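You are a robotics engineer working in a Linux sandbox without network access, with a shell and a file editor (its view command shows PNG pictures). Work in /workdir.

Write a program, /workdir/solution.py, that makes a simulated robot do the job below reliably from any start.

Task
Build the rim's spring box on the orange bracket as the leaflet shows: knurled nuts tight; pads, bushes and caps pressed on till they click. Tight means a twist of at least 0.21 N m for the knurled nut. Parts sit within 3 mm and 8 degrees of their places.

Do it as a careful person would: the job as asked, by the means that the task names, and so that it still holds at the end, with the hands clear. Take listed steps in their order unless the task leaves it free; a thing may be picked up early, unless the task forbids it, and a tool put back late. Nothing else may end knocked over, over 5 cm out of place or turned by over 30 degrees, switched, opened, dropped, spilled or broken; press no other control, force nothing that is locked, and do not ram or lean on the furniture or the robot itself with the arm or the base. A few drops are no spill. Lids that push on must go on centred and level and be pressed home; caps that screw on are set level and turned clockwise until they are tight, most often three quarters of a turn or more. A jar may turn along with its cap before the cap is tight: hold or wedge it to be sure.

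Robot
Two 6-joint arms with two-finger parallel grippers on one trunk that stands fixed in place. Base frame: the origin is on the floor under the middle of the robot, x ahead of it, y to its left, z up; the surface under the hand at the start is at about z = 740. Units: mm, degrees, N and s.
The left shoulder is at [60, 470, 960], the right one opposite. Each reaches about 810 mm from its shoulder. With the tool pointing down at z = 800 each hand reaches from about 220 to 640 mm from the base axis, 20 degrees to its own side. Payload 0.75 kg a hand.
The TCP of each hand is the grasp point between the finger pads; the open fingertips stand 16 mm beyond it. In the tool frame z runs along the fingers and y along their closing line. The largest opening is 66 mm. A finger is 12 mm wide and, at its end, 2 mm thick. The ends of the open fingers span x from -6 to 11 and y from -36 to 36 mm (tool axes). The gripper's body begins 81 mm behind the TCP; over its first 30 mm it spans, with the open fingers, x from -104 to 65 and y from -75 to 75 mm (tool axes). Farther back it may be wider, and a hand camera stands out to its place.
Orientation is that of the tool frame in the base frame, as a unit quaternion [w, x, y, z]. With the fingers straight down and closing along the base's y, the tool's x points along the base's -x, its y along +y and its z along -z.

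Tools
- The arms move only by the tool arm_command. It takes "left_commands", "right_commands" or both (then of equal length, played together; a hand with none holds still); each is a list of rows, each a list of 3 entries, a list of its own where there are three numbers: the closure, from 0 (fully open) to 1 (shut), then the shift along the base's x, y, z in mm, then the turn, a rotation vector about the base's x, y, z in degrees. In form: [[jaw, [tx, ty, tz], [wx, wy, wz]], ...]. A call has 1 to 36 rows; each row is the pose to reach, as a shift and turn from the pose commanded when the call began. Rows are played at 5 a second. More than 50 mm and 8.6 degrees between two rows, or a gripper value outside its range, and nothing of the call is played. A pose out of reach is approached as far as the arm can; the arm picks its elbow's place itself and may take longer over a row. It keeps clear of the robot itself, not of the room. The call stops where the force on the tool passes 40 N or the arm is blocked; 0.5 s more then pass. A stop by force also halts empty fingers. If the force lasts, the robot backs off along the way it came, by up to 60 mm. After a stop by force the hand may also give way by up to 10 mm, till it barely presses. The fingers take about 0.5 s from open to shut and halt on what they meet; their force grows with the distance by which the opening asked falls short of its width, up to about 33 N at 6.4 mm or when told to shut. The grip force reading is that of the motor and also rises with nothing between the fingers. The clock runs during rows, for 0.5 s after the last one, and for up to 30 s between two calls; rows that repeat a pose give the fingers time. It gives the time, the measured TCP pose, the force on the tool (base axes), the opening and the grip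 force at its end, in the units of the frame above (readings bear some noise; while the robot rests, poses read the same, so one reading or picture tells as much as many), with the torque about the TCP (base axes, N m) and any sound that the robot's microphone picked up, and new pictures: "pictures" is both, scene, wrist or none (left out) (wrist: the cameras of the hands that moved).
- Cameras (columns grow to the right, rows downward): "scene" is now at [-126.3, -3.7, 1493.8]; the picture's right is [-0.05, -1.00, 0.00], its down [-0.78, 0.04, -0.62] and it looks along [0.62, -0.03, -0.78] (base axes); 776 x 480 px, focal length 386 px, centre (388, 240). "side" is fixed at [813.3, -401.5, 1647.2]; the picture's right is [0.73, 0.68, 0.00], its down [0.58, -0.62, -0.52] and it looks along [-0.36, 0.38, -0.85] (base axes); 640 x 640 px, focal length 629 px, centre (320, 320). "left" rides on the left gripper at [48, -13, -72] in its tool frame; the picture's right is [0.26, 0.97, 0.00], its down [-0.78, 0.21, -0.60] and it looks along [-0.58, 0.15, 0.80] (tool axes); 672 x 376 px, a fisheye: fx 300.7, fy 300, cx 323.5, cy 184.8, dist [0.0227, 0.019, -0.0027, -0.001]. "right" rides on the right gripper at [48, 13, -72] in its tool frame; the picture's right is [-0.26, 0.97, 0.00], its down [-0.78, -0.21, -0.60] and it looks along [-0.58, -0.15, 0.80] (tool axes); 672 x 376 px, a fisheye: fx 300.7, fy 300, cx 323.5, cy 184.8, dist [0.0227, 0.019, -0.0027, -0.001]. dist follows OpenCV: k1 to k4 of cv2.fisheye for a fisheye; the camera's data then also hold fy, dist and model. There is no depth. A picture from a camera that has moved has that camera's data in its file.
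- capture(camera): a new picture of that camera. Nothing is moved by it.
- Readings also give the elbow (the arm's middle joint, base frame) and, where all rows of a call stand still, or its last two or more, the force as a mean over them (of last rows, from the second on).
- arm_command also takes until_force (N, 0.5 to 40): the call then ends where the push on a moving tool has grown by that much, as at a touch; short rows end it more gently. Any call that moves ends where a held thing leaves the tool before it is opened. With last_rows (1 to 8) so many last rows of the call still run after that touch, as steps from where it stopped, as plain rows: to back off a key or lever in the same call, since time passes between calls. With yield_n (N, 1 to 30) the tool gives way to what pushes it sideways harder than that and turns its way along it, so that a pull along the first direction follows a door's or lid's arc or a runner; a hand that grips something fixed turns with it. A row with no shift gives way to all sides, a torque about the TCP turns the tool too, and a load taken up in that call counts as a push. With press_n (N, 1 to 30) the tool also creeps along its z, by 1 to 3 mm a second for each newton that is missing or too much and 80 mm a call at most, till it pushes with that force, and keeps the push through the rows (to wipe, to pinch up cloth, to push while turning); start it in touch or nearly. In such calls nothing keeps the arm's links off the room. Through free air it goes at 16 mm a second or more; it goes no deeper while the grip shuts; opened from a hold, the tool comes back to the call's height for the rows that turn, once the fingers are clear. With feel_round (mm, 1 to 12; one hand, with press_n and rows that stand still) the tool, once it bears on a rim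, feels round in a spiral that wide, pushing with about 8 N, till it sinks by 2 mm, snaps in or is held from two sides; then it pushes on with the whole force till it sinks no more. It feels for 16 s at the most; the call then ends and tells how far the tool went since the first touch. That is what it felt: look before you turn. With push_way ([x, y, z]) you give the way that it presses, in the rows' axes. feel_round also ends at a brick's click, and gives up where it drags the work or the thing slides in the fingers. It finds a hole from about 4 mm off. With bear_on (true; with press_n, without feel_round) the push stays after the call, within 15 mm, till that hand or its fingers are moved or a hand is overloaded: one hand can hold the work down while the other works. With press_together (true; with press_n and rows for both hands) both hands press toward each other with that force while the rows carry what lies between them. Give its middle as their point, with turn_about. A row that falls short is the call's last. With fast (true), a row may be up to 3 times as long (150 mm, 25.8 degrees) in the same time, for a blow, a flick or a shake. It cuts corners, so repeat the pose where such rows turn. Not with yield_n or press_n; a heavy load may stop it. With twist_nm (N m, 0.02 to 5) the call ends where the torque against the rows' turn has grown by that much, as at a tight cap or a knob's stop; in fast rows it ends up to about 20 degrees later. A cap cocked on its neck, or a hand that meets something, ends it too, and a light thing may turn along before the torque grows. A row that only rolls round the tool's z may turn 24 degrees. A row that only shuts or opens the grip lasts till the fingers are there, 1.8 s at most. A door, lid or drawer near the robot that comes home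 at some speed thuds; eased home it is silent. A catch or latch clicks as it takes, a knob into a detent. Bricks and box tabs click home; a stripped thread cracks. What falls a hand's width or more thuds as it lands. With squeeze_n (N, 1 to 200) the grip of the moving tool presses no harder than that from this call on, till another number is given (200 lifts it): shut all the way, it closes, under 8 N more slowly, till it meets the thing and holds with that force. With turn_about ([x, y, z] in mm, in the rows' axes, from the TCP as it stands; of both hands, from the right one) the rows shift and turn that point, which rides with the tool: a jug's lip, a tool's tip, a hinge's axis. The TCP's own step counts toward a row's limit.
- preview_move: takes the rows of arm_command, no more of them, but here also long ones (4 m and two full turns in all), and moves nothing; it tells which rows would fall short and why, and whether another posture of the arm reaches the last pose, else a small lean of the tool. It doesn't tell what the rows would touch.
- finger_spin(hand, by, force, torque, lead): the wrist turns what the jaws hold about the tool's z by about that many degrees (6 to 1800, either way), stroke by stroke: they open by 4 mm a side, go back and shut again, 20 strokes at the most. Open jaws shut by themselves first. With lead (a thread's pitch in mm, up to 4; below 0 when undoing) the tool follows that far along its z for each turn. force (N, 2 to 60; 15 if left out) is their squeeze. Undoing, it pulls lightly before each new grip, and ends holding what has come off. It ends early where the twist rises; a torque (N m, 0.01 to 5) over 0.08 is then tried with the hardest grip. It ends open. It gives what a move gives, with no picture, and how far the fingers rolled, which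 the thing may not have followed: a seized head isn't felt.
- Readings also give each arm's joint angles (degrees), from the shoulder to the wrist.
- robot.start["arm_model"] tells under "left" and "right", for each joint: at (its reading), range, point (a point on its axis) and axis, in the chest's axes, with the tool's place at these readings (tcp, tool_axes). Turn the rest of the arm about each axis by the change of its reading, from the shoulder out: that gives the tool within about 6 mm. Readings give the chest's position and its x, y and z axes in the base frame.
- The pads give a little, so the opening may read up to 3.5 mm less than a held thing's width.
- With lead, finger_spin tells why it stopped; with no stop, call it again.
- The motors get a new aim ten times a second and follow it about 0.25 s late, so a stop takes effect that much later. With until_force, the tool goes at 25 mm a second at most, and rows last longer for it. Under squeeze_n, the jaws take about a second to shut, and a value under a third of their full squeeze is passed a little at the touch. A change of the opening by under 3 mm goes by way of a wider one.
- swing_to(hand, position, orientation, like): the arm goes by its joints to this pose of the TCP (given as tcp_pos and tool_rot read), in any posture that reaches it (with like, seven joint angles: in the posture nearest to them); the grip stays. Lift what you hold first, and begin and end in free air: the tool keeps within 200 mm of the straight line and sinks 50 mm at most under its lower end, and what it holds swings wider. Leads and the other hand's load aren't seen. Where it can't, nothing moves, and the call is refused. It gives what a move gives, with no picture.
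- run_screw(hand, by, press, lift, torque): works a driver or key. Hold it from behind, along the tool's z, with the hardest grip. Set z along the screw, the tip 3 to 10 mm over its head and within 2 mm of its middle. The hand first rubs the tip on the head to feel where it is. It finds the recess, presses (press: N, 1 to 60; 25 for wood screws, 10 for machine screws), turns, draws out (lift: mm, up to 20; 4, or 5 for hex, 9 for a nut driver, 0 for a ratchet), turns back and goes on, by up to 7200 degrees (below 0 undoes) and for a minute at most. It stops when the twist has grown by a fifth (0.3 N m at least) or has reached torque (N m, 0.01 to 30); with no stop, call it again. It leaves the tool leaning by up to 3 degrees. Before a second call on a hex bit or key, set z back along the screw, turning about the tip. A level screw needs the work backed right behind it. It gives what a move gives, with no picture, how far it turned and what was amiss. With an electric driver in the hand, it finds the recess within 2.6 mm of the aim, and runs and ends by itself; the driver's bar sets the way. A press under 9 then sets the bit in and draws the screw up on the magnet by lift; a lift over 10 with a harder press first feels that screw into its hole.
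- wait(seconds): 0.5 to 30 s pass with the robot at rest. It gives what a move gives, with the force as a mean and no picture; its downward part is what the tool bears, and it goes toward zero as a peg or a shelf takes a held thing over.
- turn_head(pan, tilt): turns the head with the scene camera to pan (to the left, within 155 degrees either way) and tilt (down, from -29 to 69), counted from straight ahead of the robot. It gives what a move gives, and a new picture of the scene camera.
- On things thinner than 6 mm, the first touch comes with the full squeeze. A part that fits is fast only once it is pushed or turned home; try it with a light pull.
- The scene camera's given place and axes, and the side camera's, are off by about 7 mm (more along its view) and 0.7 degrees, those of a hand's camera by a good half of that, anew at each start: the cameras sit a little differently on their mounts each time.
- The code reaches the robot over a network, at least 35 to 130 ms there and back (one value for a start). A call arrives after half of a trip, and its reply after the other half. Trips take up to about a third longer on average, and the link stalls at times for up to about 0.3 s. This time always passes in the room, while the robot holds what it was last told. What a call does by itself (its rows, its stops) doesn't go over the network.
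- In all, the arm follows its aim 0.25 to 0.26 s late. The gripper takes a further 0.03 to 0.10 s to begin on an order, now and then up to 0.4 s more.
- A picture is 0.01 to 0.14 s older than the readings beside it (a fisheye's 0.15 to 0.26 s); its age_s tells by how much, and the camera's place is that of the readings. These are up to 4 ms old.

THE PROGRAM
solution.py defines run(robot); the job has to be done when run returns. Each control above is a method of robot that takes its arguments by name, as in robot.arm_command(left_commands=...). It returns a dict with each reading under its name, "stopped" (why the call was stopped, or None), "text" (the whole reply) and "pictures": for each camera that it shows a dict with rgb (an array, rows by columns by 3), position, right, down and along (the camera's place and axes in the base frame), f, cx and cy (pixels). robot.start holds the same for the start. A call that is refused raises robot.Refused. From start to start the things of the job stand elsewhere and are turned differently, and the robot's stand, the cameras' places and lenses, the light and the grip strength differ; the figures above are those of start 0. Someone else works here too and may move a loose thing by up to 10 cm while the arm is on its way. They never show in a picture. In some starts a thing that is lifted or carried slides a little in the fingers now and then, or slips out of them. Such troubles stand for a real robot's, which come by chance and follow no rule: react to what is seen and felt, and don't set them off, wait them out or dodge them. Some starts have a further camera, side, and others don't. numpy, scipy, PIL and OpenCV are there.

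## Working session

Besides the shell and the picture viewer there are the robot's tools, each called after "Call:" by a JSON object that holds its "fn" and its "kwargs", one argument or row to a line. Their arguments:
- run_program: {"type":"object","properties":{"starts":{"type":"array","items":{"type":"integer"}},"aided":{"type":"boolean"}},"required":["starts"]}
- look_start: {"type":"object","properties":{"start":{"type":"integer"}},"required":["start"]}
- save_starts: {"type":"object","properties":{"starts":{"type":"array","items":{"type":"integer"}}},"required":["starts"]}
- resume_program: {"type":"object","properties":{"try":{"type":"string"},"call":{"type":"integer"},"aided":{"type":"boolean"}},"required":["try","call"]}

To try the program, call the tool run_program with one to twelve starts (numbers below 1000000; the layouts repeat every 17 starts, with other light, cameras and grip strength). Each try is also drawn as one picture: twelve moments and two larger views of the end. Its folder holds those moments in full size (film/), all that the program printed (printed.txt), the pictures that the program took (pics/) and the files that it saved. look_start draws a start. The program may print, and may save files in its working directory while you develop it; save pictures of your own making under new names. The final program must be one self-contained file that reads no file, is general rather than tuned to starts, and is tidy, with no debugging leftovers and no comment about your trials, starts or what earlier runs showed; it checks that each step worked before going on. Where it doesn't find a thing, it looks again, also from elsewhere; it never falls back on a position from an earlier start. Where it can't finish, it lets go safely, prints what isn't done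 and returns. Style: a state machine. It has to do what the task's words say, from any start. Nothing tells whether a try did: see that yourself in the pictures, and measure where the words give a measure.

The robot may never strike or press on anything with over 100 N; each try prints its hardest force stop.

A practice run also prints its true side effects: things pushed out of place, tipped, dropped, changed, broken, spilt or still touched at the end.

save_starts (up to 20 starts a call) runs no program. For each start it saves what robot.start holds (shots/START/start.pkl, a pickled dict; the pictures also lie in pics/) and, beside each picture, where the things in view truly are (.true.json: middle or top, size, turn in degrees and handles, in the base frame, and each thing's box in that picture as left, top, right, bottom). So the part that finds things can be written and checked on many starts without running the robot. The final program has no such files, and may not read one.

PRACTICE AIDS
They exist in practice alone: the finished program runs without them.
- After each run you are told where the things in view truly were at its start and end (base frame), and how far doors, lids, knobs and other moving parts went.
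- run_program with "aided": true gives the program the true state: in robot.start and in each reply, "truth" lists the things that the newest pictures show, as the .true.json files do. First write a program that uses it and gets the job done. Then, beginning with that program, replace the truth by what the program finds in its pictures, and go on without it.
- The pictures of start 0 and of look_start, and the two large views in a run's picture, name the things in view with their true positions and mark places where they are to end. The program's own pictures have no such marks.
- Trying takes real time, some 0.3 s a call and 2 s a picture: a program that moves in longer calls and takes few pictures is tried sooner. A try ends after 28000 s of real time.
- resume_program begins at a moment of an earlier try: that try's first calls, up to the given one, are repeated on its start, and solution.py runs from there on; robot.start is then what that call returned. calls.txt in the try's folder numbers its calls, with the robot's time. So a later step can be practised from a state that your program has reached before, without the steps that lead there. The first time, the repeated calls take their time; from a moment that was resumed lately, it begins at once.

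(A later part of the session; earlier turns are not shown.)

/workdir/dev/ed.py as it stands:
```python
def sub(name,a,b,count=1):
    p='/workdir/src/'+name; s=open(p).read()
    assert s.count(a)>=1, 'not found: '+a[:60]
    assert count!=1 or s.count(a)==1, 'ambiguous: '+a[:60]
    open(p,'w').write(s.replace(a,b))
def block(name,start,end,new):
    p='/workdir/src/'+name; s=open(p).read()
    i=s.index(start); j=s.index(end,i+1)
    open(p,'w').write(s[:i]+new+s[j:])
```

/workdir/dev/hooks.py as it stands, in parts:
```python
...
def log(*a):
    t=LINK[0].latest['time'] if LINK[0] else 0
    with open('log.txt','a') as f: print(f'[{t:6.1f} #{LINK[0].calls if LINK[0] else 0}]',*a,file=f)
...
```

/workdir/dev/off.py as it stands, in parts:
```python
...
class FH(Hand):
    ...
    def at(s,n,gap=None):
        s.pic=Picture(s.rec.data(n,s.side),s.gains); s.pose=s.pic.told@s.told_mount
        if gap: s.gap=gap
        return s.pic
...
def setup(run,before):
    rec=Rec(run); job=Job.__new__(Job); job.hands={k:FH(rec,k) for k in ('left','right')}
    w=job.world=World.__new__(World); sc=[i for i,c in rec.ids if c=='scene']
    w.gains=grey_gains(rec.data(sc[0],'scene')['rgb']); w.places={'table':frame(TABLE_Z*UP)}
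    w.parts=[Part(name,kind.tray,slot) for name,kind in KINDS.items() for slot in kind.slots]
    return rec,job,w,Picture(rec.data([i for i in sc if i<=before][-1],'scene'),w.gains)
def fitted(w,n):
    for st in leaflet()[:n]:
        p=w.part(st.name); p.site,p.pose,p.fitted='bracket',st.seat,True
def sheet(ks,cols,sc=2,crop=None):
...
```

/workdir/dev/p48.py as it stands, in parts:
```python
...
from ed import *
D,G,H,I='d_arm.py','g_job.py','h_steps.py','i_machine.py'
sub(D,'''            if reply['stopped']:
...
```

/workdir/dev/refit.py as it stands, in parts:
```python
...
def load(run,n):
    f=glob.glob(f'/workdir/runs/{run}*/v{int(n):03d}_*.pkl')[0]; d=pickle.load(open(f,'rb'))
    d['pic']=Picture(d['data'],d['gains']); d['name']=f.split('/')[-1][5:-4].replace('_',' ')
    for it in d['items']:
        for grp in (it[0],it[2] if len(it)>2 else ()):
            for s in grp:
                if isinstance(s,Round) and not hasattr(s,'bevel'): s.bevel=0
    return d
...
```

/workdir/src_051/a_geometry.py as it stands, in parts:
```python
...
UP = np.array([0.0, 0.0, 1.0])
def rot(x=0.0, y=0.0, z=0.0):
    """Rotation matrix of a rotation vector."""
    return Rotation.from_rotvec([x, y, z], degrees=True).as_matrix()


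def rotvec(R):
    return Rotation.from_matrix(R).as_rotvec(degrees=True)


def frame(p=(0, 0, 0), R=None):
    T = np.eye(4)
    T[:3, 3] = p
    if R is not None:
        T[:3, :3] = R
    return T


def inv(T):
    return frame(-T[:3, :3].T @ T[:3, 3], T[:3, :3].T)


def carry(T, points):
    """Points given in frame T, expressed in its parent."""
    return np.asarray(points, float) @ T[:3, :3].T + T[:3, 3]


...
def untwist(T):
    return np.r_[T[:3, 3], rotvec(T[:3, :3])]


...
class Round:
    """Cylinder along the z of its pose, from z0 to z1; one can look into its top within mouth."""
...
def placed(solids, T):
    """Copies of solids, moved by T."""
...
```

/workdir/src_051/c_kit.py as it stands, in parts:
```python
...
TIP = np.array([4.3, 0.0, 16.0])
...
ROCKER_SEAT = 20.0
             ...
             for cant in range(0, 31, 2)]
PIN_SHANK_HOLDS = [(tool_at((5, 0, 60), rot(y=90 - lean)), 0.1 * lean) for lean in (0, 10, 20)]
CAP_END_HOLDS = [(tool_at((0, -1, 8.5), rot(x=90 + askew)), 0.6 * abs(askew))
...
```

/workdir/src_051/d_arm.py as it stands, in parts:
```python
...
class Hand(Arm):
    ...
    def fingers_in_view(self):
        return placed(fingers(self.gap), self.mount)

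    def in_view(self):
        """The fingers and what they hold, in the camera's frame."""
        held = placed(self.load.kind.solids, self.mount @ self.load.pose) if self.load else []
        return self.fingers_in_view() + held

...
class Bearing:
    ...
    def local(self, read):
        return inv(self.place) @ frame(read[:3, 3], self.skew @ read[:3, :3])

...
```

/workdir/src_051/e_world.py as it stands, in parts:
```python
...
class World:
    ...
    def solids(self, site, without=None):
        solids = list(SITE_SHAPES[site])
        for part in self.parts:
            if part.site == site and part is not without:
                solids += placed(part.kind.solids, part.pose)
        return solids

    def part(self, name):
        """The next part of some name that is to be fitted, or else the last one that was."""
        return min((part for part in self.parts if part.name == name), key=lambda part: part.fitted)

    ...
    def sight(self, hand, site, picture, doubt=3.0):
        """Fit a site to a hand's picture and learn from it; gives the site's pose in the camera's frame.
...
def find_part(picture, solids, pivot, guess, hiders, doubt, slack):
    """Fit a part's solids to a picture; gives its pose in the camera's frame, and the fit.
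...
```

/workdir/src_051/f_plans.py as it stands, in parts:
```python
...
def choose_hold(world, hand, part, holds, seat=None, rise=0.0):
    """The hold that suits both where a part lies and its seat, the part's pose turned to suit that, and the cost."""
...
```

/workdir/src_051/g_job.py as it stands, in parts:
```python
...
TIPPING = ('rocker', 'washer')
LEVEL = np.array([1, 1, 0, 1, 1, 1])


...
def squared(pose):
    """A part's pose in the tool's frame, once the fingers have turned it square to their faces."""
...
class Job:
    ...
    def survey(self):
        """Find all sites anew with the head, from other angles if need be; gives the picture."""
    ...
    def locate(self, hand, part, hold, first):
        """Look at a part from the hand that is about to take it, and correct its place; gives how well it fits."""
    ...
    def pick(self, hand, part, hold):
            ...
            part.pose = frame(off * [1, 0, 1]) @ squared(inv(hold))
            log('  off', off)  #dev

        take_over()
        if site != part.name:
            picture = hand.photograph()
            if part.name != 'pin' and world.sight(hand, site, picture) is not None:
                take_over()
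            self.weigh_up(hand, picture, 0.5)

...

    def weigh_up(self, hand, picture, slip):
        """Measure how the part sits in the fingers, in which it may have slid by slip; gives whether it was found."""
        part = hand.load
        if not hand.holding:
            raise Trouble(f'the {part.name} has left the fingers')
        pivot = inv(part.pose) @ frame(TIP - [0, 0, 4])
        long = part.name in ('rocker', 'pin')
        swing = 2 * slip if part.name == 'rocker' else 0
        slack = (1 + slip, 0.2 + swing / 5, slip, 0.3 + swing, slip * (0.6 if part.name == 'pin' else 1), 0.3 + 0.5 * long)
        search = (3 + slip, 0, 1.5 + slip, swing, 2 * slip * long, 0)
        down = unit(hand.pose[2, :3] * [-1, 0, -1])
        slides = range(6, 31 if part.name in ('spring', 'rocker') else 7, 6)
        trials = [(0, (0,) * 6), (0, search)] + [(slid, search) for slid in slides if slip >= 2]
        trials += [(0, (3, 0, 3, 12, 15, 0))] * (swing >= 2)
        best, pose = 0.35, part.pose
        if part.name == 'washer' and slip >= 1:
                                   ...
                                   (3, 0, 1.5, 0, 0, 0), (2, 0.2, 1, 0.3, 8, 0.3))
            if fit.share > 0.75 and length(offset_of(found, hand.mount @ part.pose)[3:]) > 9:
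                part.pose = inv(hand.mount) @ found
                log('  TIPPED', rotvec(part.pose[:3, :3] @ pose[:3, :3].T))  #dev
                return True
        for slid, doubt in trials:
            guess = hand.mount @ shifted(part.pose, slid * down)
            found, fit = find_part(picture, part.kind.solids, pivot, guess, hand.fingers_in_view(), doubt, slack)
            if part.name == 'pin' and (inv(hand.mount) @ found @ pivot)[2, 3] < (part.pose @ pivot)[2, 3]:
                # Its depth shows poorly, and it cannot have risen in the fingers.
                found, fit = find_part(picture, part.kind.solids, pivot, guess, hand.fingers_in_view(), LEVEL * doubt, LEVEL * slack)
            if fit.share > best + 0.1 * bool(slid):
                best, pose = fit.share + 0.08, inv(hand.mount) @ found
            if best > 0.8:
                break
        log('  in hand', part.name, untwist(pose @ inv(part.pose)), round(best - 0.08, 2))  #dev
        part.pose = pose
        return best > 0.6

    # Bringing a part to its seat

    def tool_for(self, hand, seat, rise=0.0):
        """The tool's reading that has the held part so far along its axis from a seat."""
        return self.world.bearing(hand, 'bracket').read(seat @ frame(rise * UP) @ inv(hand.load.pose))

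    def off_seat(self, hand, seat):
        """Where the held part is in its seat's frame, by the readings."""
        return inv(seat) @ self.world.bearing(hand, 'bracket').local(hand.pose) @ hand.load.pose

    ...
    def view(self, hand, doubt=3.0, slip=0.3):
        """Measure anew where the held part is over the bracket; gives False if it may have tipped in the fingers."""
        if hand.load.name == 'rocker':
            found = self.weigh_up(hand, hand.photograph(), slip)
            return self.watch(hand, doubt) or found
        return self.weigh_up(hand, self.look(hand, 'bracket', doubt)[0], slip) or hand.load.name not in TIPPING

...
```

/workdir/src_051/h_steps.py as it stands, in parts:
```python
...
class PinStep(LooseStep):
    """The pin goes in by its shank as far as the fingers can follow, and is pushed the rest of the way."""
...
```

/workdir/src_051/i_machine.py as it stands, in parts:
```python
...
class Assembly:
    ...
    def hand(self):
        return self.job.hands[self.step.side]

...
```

View /workdir/m.png

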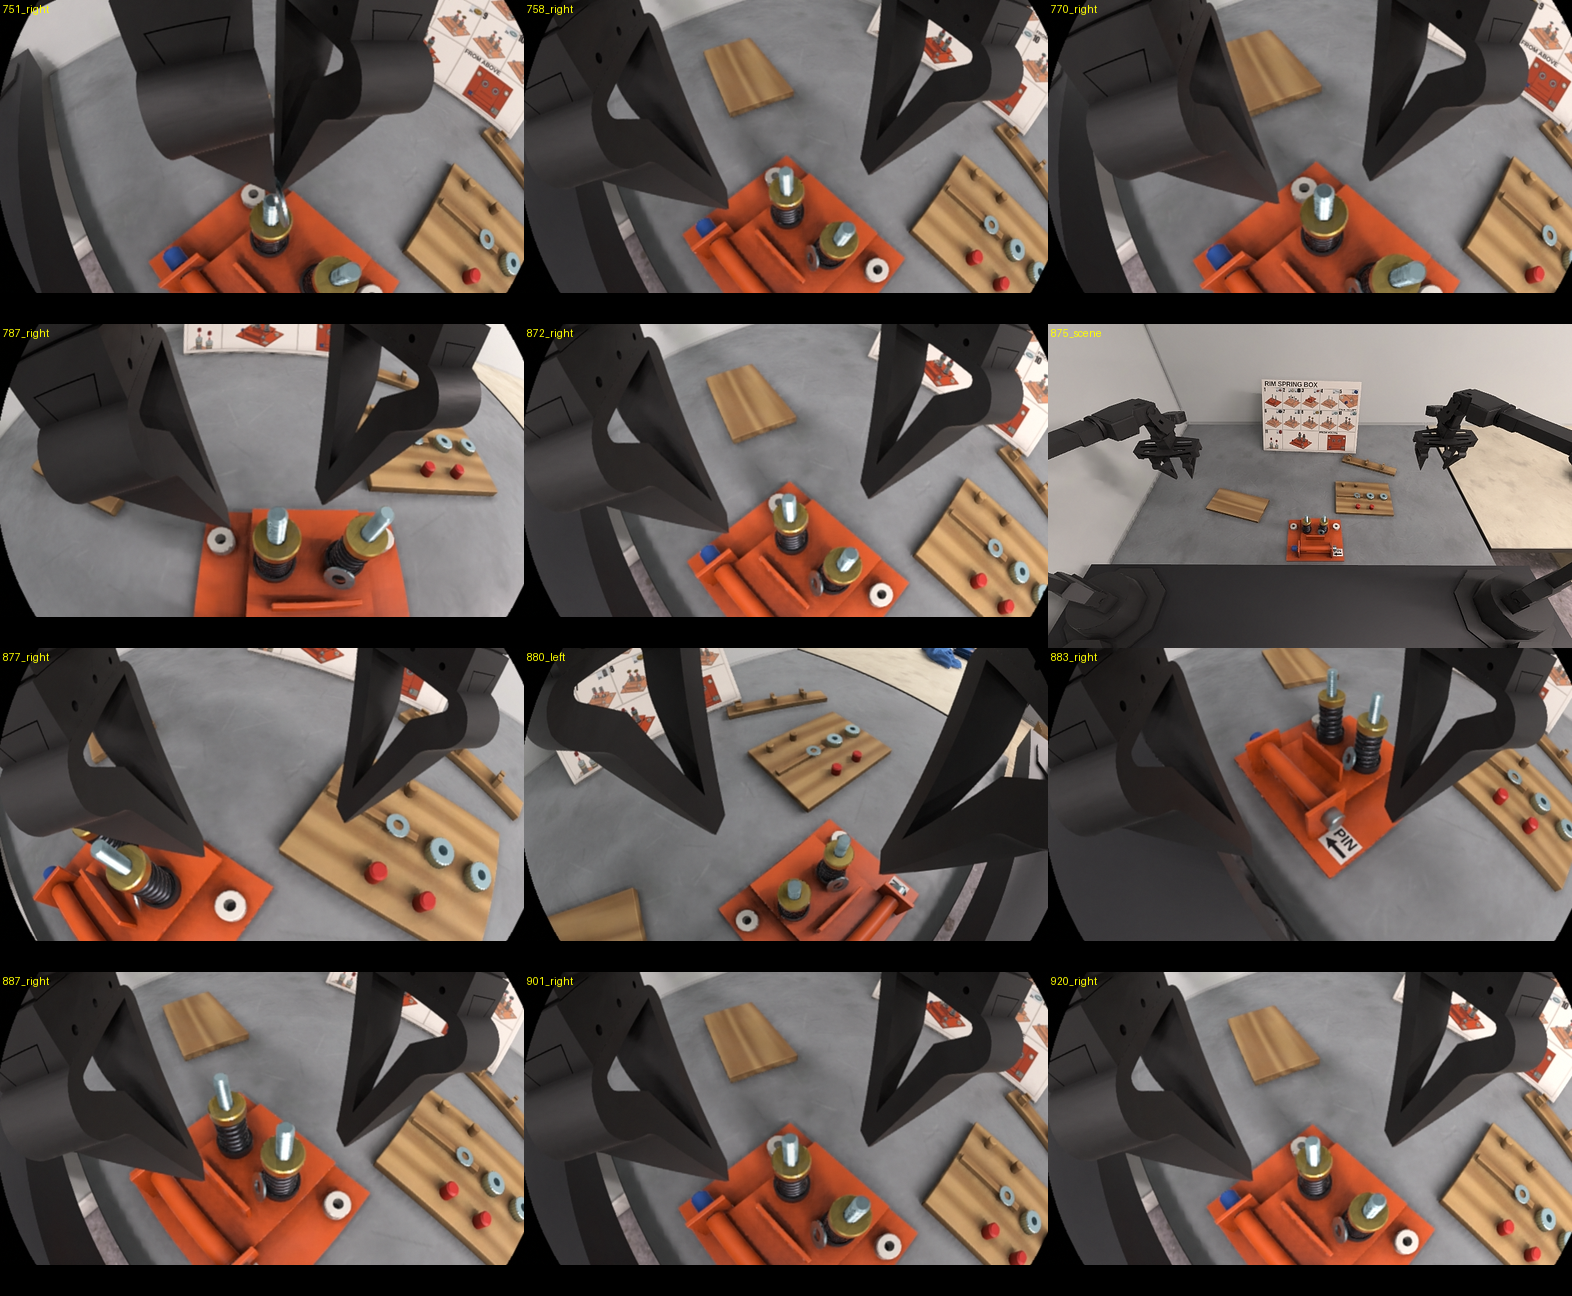

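```bash
cd /workdir && python3 dev/pv.py 051_start222 3 2 crop=220,170,470,340 745 748 751 >/dev/null; cp m.png m1.png; python3 - <<'E'
import glob,json
for f in sorted(glob.glob('/workdir/runs/051_start213/pics/*.json'),key=lambda f:int(f.split('/')[-1].split('_')[0])):
    n=int(f.split('/')[-1].split('_')[0])
    if 430<n<700: d=json.load(open(f)); print(f.split('/')[-1][:5],[round(v) for v in d['position']] if 'scene' not in f else '',end='|')
E
```

```text
433_l [430, 260, 946]|435_l [441, 270, 885]|437_l [443, 270, 869]|441_l [441, 268, 845]|444_l [320, -38, 972]|446_l [312, -39, 952]|448_l [313, -40, 953]|454_l [313, -40, 954]|455_l [313, -40, 954]|466_l [313, -38, 908]|468_l [426, 305, 886]|470_l [433, 303, 864]|474_l [432, 301, 841]|478_l [291, -34, 960]|480_l [289, -32, 949]|490_l [290, -31, 949]|497_l [294, -36, 976]|504_l [283, 16, 960]|506_s |507_s |509_r [337, -154, 935]|511_r [490, -215, 902]|513_r [322, -165, 901]|516_l [312, -28, 895]|522_r [393, -117, 868]|528_s |529_s |531_r [337, -154, 929]|533_r [321, -168, 903]|536_l [315, -18, 897]|541_r [394, -117, 868]|543_r [391, -117, 859]|550_s |551_s |553_r [336, -152, 928]|555_r [320, -165, 903]|558_l [310, -23, 896]|563_r [395, -118, 868]|570_s |571_s |573_r [338, -154, 929]|575_r [491, -213, 899]|577_r [518, -206, 899]|579_r [500, -172, 931]|581_r [519, -236, 899]|583_r [572, -236, 876]|585_r [511, -199, 939]|587_r [574, -262, 884]|589_r [504, -177, 898]|591_r [554, -248, 922]|593_r [501, -153, 908]|596_r [514, -191, 901]|598_r [280, -263, 943]|600_r [306, -162, 908]|603_l [317, -20, 895]|608_r [400, -119, 864]|610_r [391, -114, 866]|615_r [378, -109, 843]|629_r [470, -107, 872]|632_r [512, -39, 854]|634_r [515, -26, 856]|639_r [515, -13, 835]|652_r [470, -107, 872]|654_s |655_s |657_r [441, -92, 914]|659_r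 [435, -100, 869]|662_l [425, 25, 820]|664_l [440, 16, 826]|667_l [448, 7, 805]|670_l [261, -83, 956]|672_l [258, -76, 925]|679_l [257, -77, 923]|690_l [256, -74, 870]|693_r [515, -191, 873]|695_r [515, -186, 873]|
```

View /workdir/m1.png

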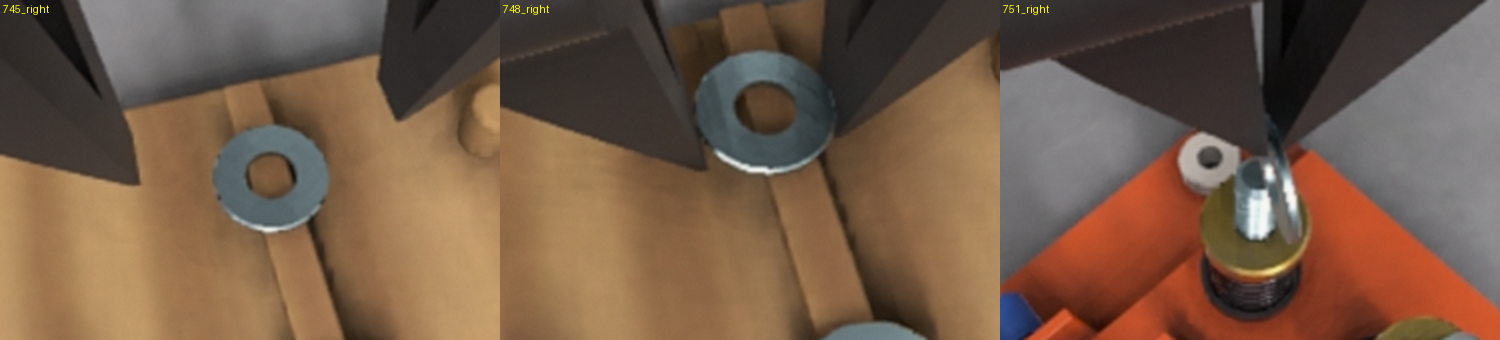

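```bash
cd /workdir && python3 dev/pv.py 051_start213 4 1.1 crop=170,110,520,376 474 478 480 490 497 513 516 522 541 543 563 610
```

```text
12 (1540, 876)
```

View /workdir/m.png

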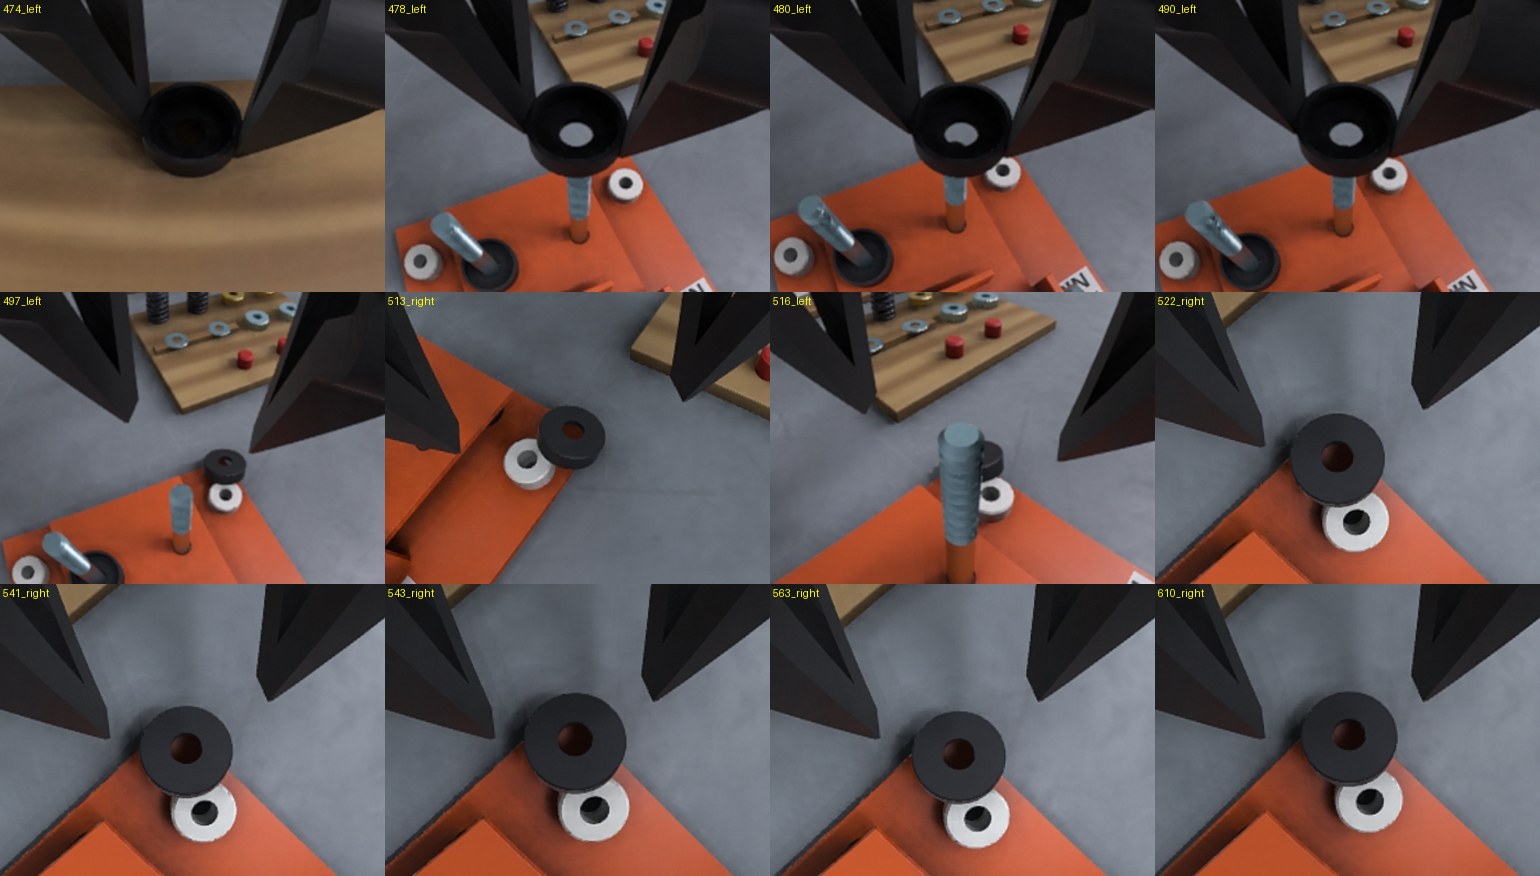

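```bash
cd /workdir && python3 - <<'E'
import glob,json
for s in range(212,224):
    fs=sorted(glob.glob(f'/workdir/runs/051_start{s}/pics/*.json'),key=lambda f:int(f.split('/')[-1].split('_')[0]))
    rows=[(int(f.split('/')[-1].split('_')[0]),f.split('_')[-1][0],json.load(open(f))['position']) for f in fs]
    k=[i for i,r in enumerate(rows) if r[0]>200 and r[1]=='r' and r[2][0]>450][0]
    out=[]
    for r in rows[k-1:k+22]:
        if r[1]!='r' or (len(out)>6 and r[2][0]>450): break
        out.append(f"{r[0]}:{r[2][0]:.0f},{r[2][1]:.0f},{r[2][2]:.0f}")
    print(s,out[0],out[1].split(':')[0],' '.join(out[4:]))
E
```

```text
212 297:250,-203,857 300 310:652,-294,838 314:251,-194,875 317:253,-184,852 319:254,-184,852 324:252,-126,852 331:259,-243,847 332:259,-243,847 340:255,-204,825 342:255,-183,826 344:256,-162,826 346:259,-155,824 352:262,-166,883
213 312:238,-229,859 314 325:616,-279,844 328:248,-220,874 331:250,-211,857 336:250,-152,856 342:250,-270,849 343:250,-270,849 352:244,-228,828 354:247,-210,827 356:244,-189,826 358:244,-178,822 360:247,-177,825 365:246,-185,886
214 304:261,-213,862 307 316:615,-336,846 320:263,-212,874 322:268,-199,857 327:266,-198,858 329:265,-196,855 331:266,-195,854 336:262,-137,854 343:266,-253,848 344:266,-253,848 351:265,-216,829 353:264,-196,827 355:264,-174,828 358:265,-167,825 363:268,-175,886
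215 287:277,-221,863 290 297:628,-320,832 300:279,-215,873 303:280,-206,854 308:279,-146,854 314:275,-261,850 315:274,-262,849 323:281,-222,829 325:281,-204,829 327:281,-185,829 329:280,-172,829 335:285,-184,888
216 270:242,-216,861 273 281:641,-333,834 285:248,-209,875 287:242,-200,854 291:242,-199,854 297:243,-141,854 304:243,-258,847 305:243,-258,847 313:245,-218,827 315:245,-198,827 318:245,-178,826 320:245,-166,824 325:248,-175,883
217 305:255,-198,860 307 317:648,-332,836 320:259,-192,872 324:259,-184,857 327:259,-179,855 332:256,-118,852 338:262,-234,847 339:262,-234,847 348:259,-199,828 350:258,-178,827 352:257,-156,827 354:260,-148,824 359:263,-158,883
218 295:249,-216,861 297 306:643,-342,836 309:250,-215,875 311:247,-200,855 315:248,-200,855 318:247,-198,855 320:247,-196,854 325:248,-140,854 332:246,-258,846 333:246,-258,846 342:255,-217,830 344:253,-198,828 346:253,-178,829 348:254,-168,828 354:257,-178,889
219 343:258,-199,863 345 354:648,-334,838 357:256,-197,872 359:258,-183,853 363:257,-180,855 369:258,-124,851 375:260,-241,845 376:260,-241,845 384:259,-195,829 387:261,-172,829 389:261,-153,827 391:262,-153,826 396:264,-161,886
220 297:265,-200,862 299 307:584,-353,849 311:265,-193,873 313:271,-188,854 316:275,-166,851 318:272,-159,850 320:269,-144,852 322:256,-126,855 329:239,-131,872 331:236,-121,856 333:231,-110,856 335:229,-109,856 341:228,-115,874 345:229,-112,854 348:228,-108,855 354:227,-111,873 358:229,-111,854 360:229,-107,856 363:228,-107,856 368:232,-90,855
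221 321:271,-206,863 323 334:627,-322,838 337:270,-203,872 339:266,-190,853 343:266,-187,852 347:265,-190,853 350:267,-189,853 355:268,-130,852 361:264,-246,844 362:264,-246,844 370:271,-209,827 372:274,-188,829 374:274,-168,829 376:275,-162,827 381:277,-173,887
222 292:247,-214,863 294 306:594,-313,838 309:249,-210,874 313:250,-204,857 318:247,-142,853 324:247,-259,847 325:247,-259,847 333:252,-221,829 335:251,-202,828 337:251,-182,827 339:251,-169,826 344:255,-180,885
223 275:256,-204,864 278 287:649,-259,822 291:267,-196,877 293:262,-191,856 298:261,-127,853 305:256,-250,853 306:256,-250,853 314:260,-207,829 316:261,-188,827 318:259,-168,826 320:260,-156,824 326:268,-163,882
```

```bash
cd /workdir && cat > dev/e1.py <<'E'
from ed import *
sub('c_kit.py',"PIN_SHANK_HOLDS =","PIN_NOSE, PIN_REST = Round('steel', 5, 126, 135.5, bevel=1.2), Round('steel', 5.6, 10.5, 127)\nPIN_SHANK_HOLDS =")
sub('g_job.py',"LEVEL = np.array([1, 1, 0, 1, 1, 1])\n","")
block('g_job.py',"            if part.name == 'pin' and (inv(hand.mount)","            if fit.share > best + 0.1","")
sub('g_job.py',"""        long = part.name in ('rocker', 'pin')
""","""        if part.name == 'pin' and not taken:
            return self.follow_nose(hand, picture, pivot, slip)
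        long = part.name in ('rocker', 'pin')
""")
sub('g_job.py',"def weigh_up(self, hand, picture, slip):","def weigh_up(self, hand, picture, slip, taken=False):")
sub('g_job.py',"self.weigh_up(hand, picture, 0.5)","self.weigh_up(hand, picture, 0.5, taken=True)")
sub('g_job.py',"""    # Bringing a part to its seat
""","""    def follow_nose(self, hand, picture, pivot, slip):
        \"\"\"The pin tips in the fingers sooner than it slides along, so its nose tells how it sits.\"\"\"
        pin, fits = hand.load, []
        for tip in sorted(np.arange(-12, 13, 1.5), key=abs)[:17 if slip >= 1 else 1]:
            guess = hand.mount @ pin.pose @ pivot @ frame(R=rot(y=tip)) @ inv(pivot)
            found, fit = find_part(picture, [PIN_NOSE], pivot, guess, hand.fingers_in_view() + placed([PIN_REST], guess),
                                   (0,) * 6, (0, 0.1, 0, 0, min(slip, 1.5), 0.3))
            fits.append((fit.share * min(fit.cover + 0.4, 1) - 0.005 * abs(tip), inv(hand.mount) @ found))
        score, pose = max(fits, key=lambda fit: fit[0])
        log('  nose', rotvec(pose[:3, :3] @ pin.pose[:3, :3].T), round(score, 2), [round(f[0], 2) for f in fits[:9]])  #dev
        pin.pose = pose if score > 0.7 else pin.pose
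        return score > 0.7

    # Bringing a part to its seat
""")
E
cd dev && python3 e1.py && cat > opin.py <<'E'
from off import *
import io,contextlib
cases={212:(297,300,310,[314,317,319,324]),213:(312,314,325,[328,331,336]),214:(304,307,316,[320,322,331,336]),215:(287,290,297,[300,303,308]),216:(270,273,281,[285,287,291,297]),217:(305,307,317,[320,324,327,332]),218:(295,297,306,[309,311,320,325]),219:(343,345,354,[357,359,363,369]),221:(321,323,334,[337,339,350,355]),222:(292,294,306,[309,313,318]),223:(275,278,287,[291,293,298]),220:(297,299,307,[311,313,316,318,320,322,329,331,333,341,345,354,358,372,376,392])}
ks=[]
for s,(a,b,c,views) in cases.items():
  if len(sys.argv)>1 and str(s) not in sys.argv: continue
  with contextlib.redirect_stdout(io.StringIO()):
    rec,job,w,head=setup(f'051_start{s}',a)
    fitted(w,4); w.survey(head)
    p=w.part('rocker'); p.site,p.pose,p.fitted='bracket',frame(ROCKER_SEAT*UP),True
    h=job.hands['right']; w.sight(h,'bracket',h.at(a,66),30); pin=w.part('pin'); w.sight(h,'rack',h.at(b,66),30)
    l=[i for i,k in rec.ids if b<i<c]; h.at(l[0],32)
    hold,pose,cost=choose_hold(w,h,pin,pin.kind.holds,PinStep().entry,-52); pin.pose=pose
    job.locate(h,pin,hold,True); h.at(l[1]); job.locate(h,pin,hold,False)
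    h.at(c,8.5); off=carry(inv(h.bearings['rack'].local(h.pose))@pin.pose@hold,TIP)-TIP
    pin.pose=frame(off*[1,0,1])@squared(inv(hold)); pin.site='right'; h.load=pin; p0=pin.pose
    job.weigh_up(h,h.pic,0.5,True)
  print('=====',s,'off',off,'hold',rotvec(hold[:3,:3]),untwist(pin.pose@inv(p0)))
  for n in views:
        h.at(n); e=PinStep().entry; far=h.pic.told[2,3]>864
        buf=io.StringIO()
        with contextlib.redirect_stdout(buf): job.view(h,*((8,2.0) if far else (8,) if n in (316,views[-1]) else ()))
        print(n,'nose',carry(job.off_seat(h,e),135.5*UP)-[0,0,135.5-52],[l for l in buf.getvalue().replace('np.float64','').split('\n') if 'nose' in l][0][:90 if far else 26])
        if far: ks.append(('',h.pic,[(pin.kind.solids,h.mount@pin.pose,h.fingers_in_view())]))
sheet(ks,8,3,(290,50,350,160))
E
python3 opin.py
```

```text
===== 212 off [ 0.3 -0.3 -0.1] hold [ 0. 90.  0.] [-0.2 -0.3 -0.4 -0.  -0.  -0.3]
314 nose [ -2.4 -23.9 -15.4]   nose [-0.   0.   0.1] 1.0 [(1.0), (0.99), (0.99), (0.98), (0.94), (0.08), (0.89), (-0.0)
317 nose [-1.8 -0.3 -6.9]   nose [-0. -0.  0.] 0.49 
319 nose [-1.1 -0.4 -7.3]   nose [-0. -0.  0.] 0.49 
324 nose [ 0.5  1.5 51.5]   nose [ 0.  0. -0.] 0.0 [
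===== 213 off [-1.4 -0.9 -0.5] hold [ 0. 90.  0.] [ 0.1 -0.1 -0.5 -0.  -0.  -0.2]
328 nose [ -1.4 -19.3 -16.8]   nose [-0.   0.   0.1] 1.0 [(1.0), (0.99), (0.99), (-0.02), (0.96), (0.05), (0.93), (0.07
331 nose [-0.4 -0.7 -9. ]   nose [ 0.   0.  -0.1] 0.
336 nose [-0.4  1.6 49.7]   nose [ 0. -0. -0.] 0.0 [
===== 214 off [-1.1  0.1 -0.3] hold [ 0. 90.  0.] [-0.2 -0.3 -1.2 -0.  -0.1 -0.2]
320 nose [ -2.6 -23.7 -18.7]   nose [-0.  -0.6  0.1] 0.93 [(0.81), (0.85), (0.75), (0.93), (0.66), (0.06), (0.64), (0.0
322 nose [  0.3  -1.  -10. ]   nose [-0.  0.  0.] 0.56 
331 nose [-0.5 -0.3 -5. ]   nose [ 0.  0. -0.] 0.57 
336 nose [ 0.5  2.6 54.2]   nose [ 0.  0. -0.] 0.0 [
===== 215 off [-0.5  0.4 -0.5] hold [ 0. 90.  0.] [-0.5 -0.2 -0.4 -0.  -0.1  0. ]
300 nose [  2.8 -20.8 -16.2]   nose [-0.  -0.1  0.1] 1.0 [(1.0), (0.99), (0.99), (0.98), (0.96), (-0.02), (0.92), (0.02
303 nose [-0.2  1.3 -8.5]   nose [ 0.  -0.  -0.1] 0.
308 nose [ 0.8  3.8 53.9]   nose [ 0.  0. -0.] 0.0 [
===== 216 off [-0.3 -0.8  0.6] hold [ 0. 90.  0.] [-0.3 -0.3 -0.4 -0.  -0.  -0.1]
285 nose [  3.9 -20.4 -18.6]   nose [ 0. -9. -0.] 0.04 [(0.0), (-0.01), (-0.01), (-0.02), (-0.02), (-0.02), (-0.02), (-
287 nose [-1.5 -0.  -8.7]   nose [ 0.   0.  -0.1] 0.
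291 nose [-0.7 -0.4 -8.4]   nose [ 0.   0.  -0.2] 0.
297 nose [ 0.6  1.3 50.4]   nose [ 0.   0.1 -0.2] 0.
===== 217 off [-1.1  0.1 -0.8] hold [ 0. 90.  0.] [-0.1 -0.2 -0.3 -0.  -0.  -0. ]
320 nose [  2.4 -19.1 -21. ]   nose [-0.  -0.1  0.2] 1.0 [(1.0), (0.99), (0.99), (0.98), (0.96), (0.05), (0.9), (0.1), 
324 nose [ -1.5  -0.2 -14.7]   nose [ 0. -0. -0.] 0.66 
327 nose [ 0.2 -0.  -9.2]   nose [ 0. -0. -0.] 0.67 
332 nose [ 0.7  2.  52.8]   nose [ 0.  0. -0.] 0.1 [
===== 218 off [-0.2 -0.1  0.5] hold [ 0. 90.  0.] [-1.9 -0.3 -1.2 -0.  -0.2 -0.5]
309 nose [  3.1 -25.5 -19.5]   nose [-0.  -0.4  0.2] 1.0 [(1.0), (0.99), (0.99), (0.98), (0.96), (-0.0), (0.92), (-0.03
311 nose [-1.2  1.1 -6.4]   nose [ 0.   0.  -0.1] 0.
320 nose [ 0.   0.4 -1.8]   nose [ 0.  0. -0.] 0.57 
325 nose [ 0.6  2.7 54.8]   nose [-0.  0.  0.] 0.0 [
===== 219 off [-0.  -0.5 -0.5] hold [ 0. 90.  0.] [ 0.1 -0.3 -0.5 -0.  -0.   0.1]
357 nose [ -1.1 -19.4 -21.6]   nose [-0.   0.3  0. ] 1.0 [(1.0), (-0.01), (0.99), (-0.02), (0.98), (0.1), (-0.02), (0.0
359 nose [ 1.7 -1.2 -7.8]   nose [-0.  0.  0.] 0.22 
363 nose [-0.3 -0.1 -6.7]   nose [-0.  0.  0.] 0.4 [
369 nose [ 0.6  3.2 53.5]   nose [-0. -0. -0.] 0.0 [
===== 221 off [-0.4 -1.2 -0.7] hold [ 0. 90.  0.] [ 0.  -0.4 -0.5 -0.  -0.   0.5]
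337 nose [  4.6 -19.2 -21. ]   nose [ 0.  -0.1 -0. ] 1.0 [(1.0), (-0.01), (0.99), (-0.02), (0.98), (0.1), (0.74), (0.12
339 nose [ 0.7 -0.9 -8. ]   nose [-0.  0.  0.] 0.32 
350 nose [ 1.2 -0.1 -7.4]   nose [-0.  0.  0.] 0.36 
355 nose [ 0.8  1.3 54.7]   nose [-0. -0.  0.] 0.0 [
===== 222 off [-1.2 -1.5 -0. ] hold [ 0. 90.  0.] [ 0.1 -0.3 -0.6 -0.  -0.1  0.2]
309 nose [  1.  -19.5 -18. ]   nose [ 0.  -0.4 -0.1] 1.0 [(1.0), (0.99), (0.99), (0.98), (0.94), (0.1), (0.57), (0.15),
313 nose [ -0.1  -0.3 -13.8]   nose [ 0. -0. -0.] 0.45 
318 nose [ 0.5  1.8 50.2]   nose [-0. -0.  0.] 0.0 [
===== 223 off [-0.5  1.9 -0.7] hold [ 0. 90.  0.] [ 0.4 -0.2 -0.1 -0.  -0.  -0. ]
291 nose [ 11.9 -23.6 -14.3]   nose [-0.  -0.3  0.1] 0.85 [(0.8), (0.79), (0.77), (0.85), (0.76), (0.05), (0.71), (0.07
293 nose [ 0.1 -0.4 -9.9]   nose [ 0.   0.1 -0.1] 0.
298 nose [ 1.   3.3 53.8]   nose [ 0.  0. -0.] 0.0 [
===== 220 off [1.4 0.3 0.8] hold [ 0. 90.  0.] [-0.1 -0.5 -0.9 -0.   0.   0.1]
311 nose [ -2.7 -19.9 -14.8]   nose [ 0.  -0.1 -0.1] 1.0 [(1.0), (0.99), (0.99), (-0.02), (0.98), (0.09), (0.63), (0.08
313 nose [  1.6   0.2 -11.2]   nose [ 0. -0. -0.] 0.41 
316 nose [5.4 5.6 1.6]   nose [-0. -0.  0.] 0.24 
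318 nose [4.6 7.9 5.3]   nose [-0. -0.  0.] 0.24 
320 nose [3.9 5.7 7.4]   nose [-0. -0.  0.] 0.26 
322 nose [ 6.5 -3.5  1.2]   nose [-0. -0.  0.] 0.26 
329 nose [ -2.4 -23.7 -18.3]   nose [-0.  -3.3  0.2] 0.99 [(0.95), (0.99), (0.9), (0.98), (-0.02), (0.98), (0.12), (0.9
331 nose [  1.   -6.8 -12.6]   nose [ 0. -0. -0.] 1.0 [
333 nose [-1.2 -6.  -4.6]   nose [ 0.  0. -0.] 0.78 
341 nose [ -0.2 -24.4 -13. ]   nose [ 0.  -0.  -0.1] 1.0 [(1.0), (0.99), (0.99), (0.98), (0.88), (0.0), (0.6), (-0.0), 
345 nose [  0.1  -4.7 -10.6]   nose [ 0. -0. -0.] 0.67 
354 nose [ -0.8 -22.3 -12. ]   nose [ 0.  -0.4 -0.1] 1.0 [(1.0), (0.99), (0.99), (0.98), (0.84), (0.0), (0.63), (0.02),
358 nose [  0.5  -4.5 -11.5]   nose [ 0. -0. -0.] 0.78 
372 nose [ -1.6 -15.6 -17.1]   nose [ 0.  -0.3 -0. ] 1.0 [(1.0), (0.99), (0.99), (0.98), (0.94), (-0.02), (0.63), (0.16
376 nose [ -0.3  -4.2 -10.3]   nose [ 0. -0. -0.] 0.74 
392 nose [2.5 2.4 2.8]   nose [ 0.  0. -0.] 0.57 
```

View /workdir/m.png

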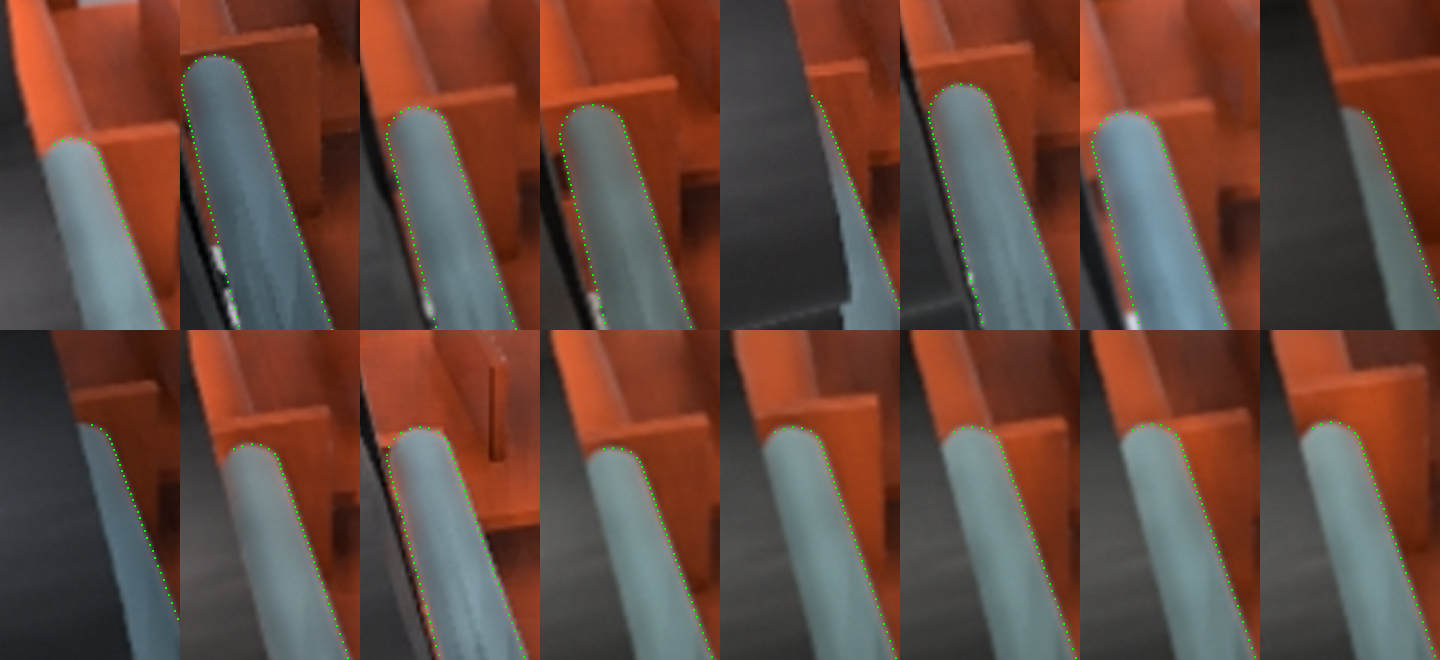

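```bash
cd /workdir/dev && cat > opeg.py <<'E'
from off import *
rec,job,w,head=setup('051_start215',746)
fitted(w,15); w.survey(head); h=job.hands['right']
[p for p in w.parts if p.name=='nut'][0].site=None
ks=[]
for n,g in ((750,66),(754,42),(743,66),(730,50)):
    h.bearings.clear(); seen=w.sight(h,'right tray',h.at(n,g),30)
    if seen is None: continue
    ks.append(('',h.pic,[([Round('wood',6.5,12,12+H,frame((53.3,y,0))) for y,H in ((25,14),(75,14))]+w.solids('right tray'),seen,h.in_view())]))
sheet(ks,2,2,(100,176,672,376))
E
python3 opeg.py | grep -v survey; ls ../runs/051_start215/pics | grep png | sort -n | sed -n '188,197p' | tr '\n' ' '
```

```text
left mount [ 7.3  1.7 -9.8 -0.2  0.4 -0. ] 0.96 
right mount [ 2.7  2.4 -0.8 -0.1 -0.2 -0.1] 0.98 
  sight right tray [  2.2 -18.5   0.8   2.3   1.2  -0.7] share 0.94 199 
  sight right tray [ 0.5 -0.9  0.  -0.1 -0.1 -0.1] share 0.96 173 
  sight right tray [ 3.8 -6.2  2.2 -0.7  0.4  1. ] share 0.97 115 
  sight right tray [ 0.4  6.2  1.3  0.8 -0.5 -1.3] share 0.9 218 
700_right.png 703_right.png 706_right.png 708_right.png 718_right.png 720_right.png 726_right.png 728_right.png 730_right.png 734_right.png 
```

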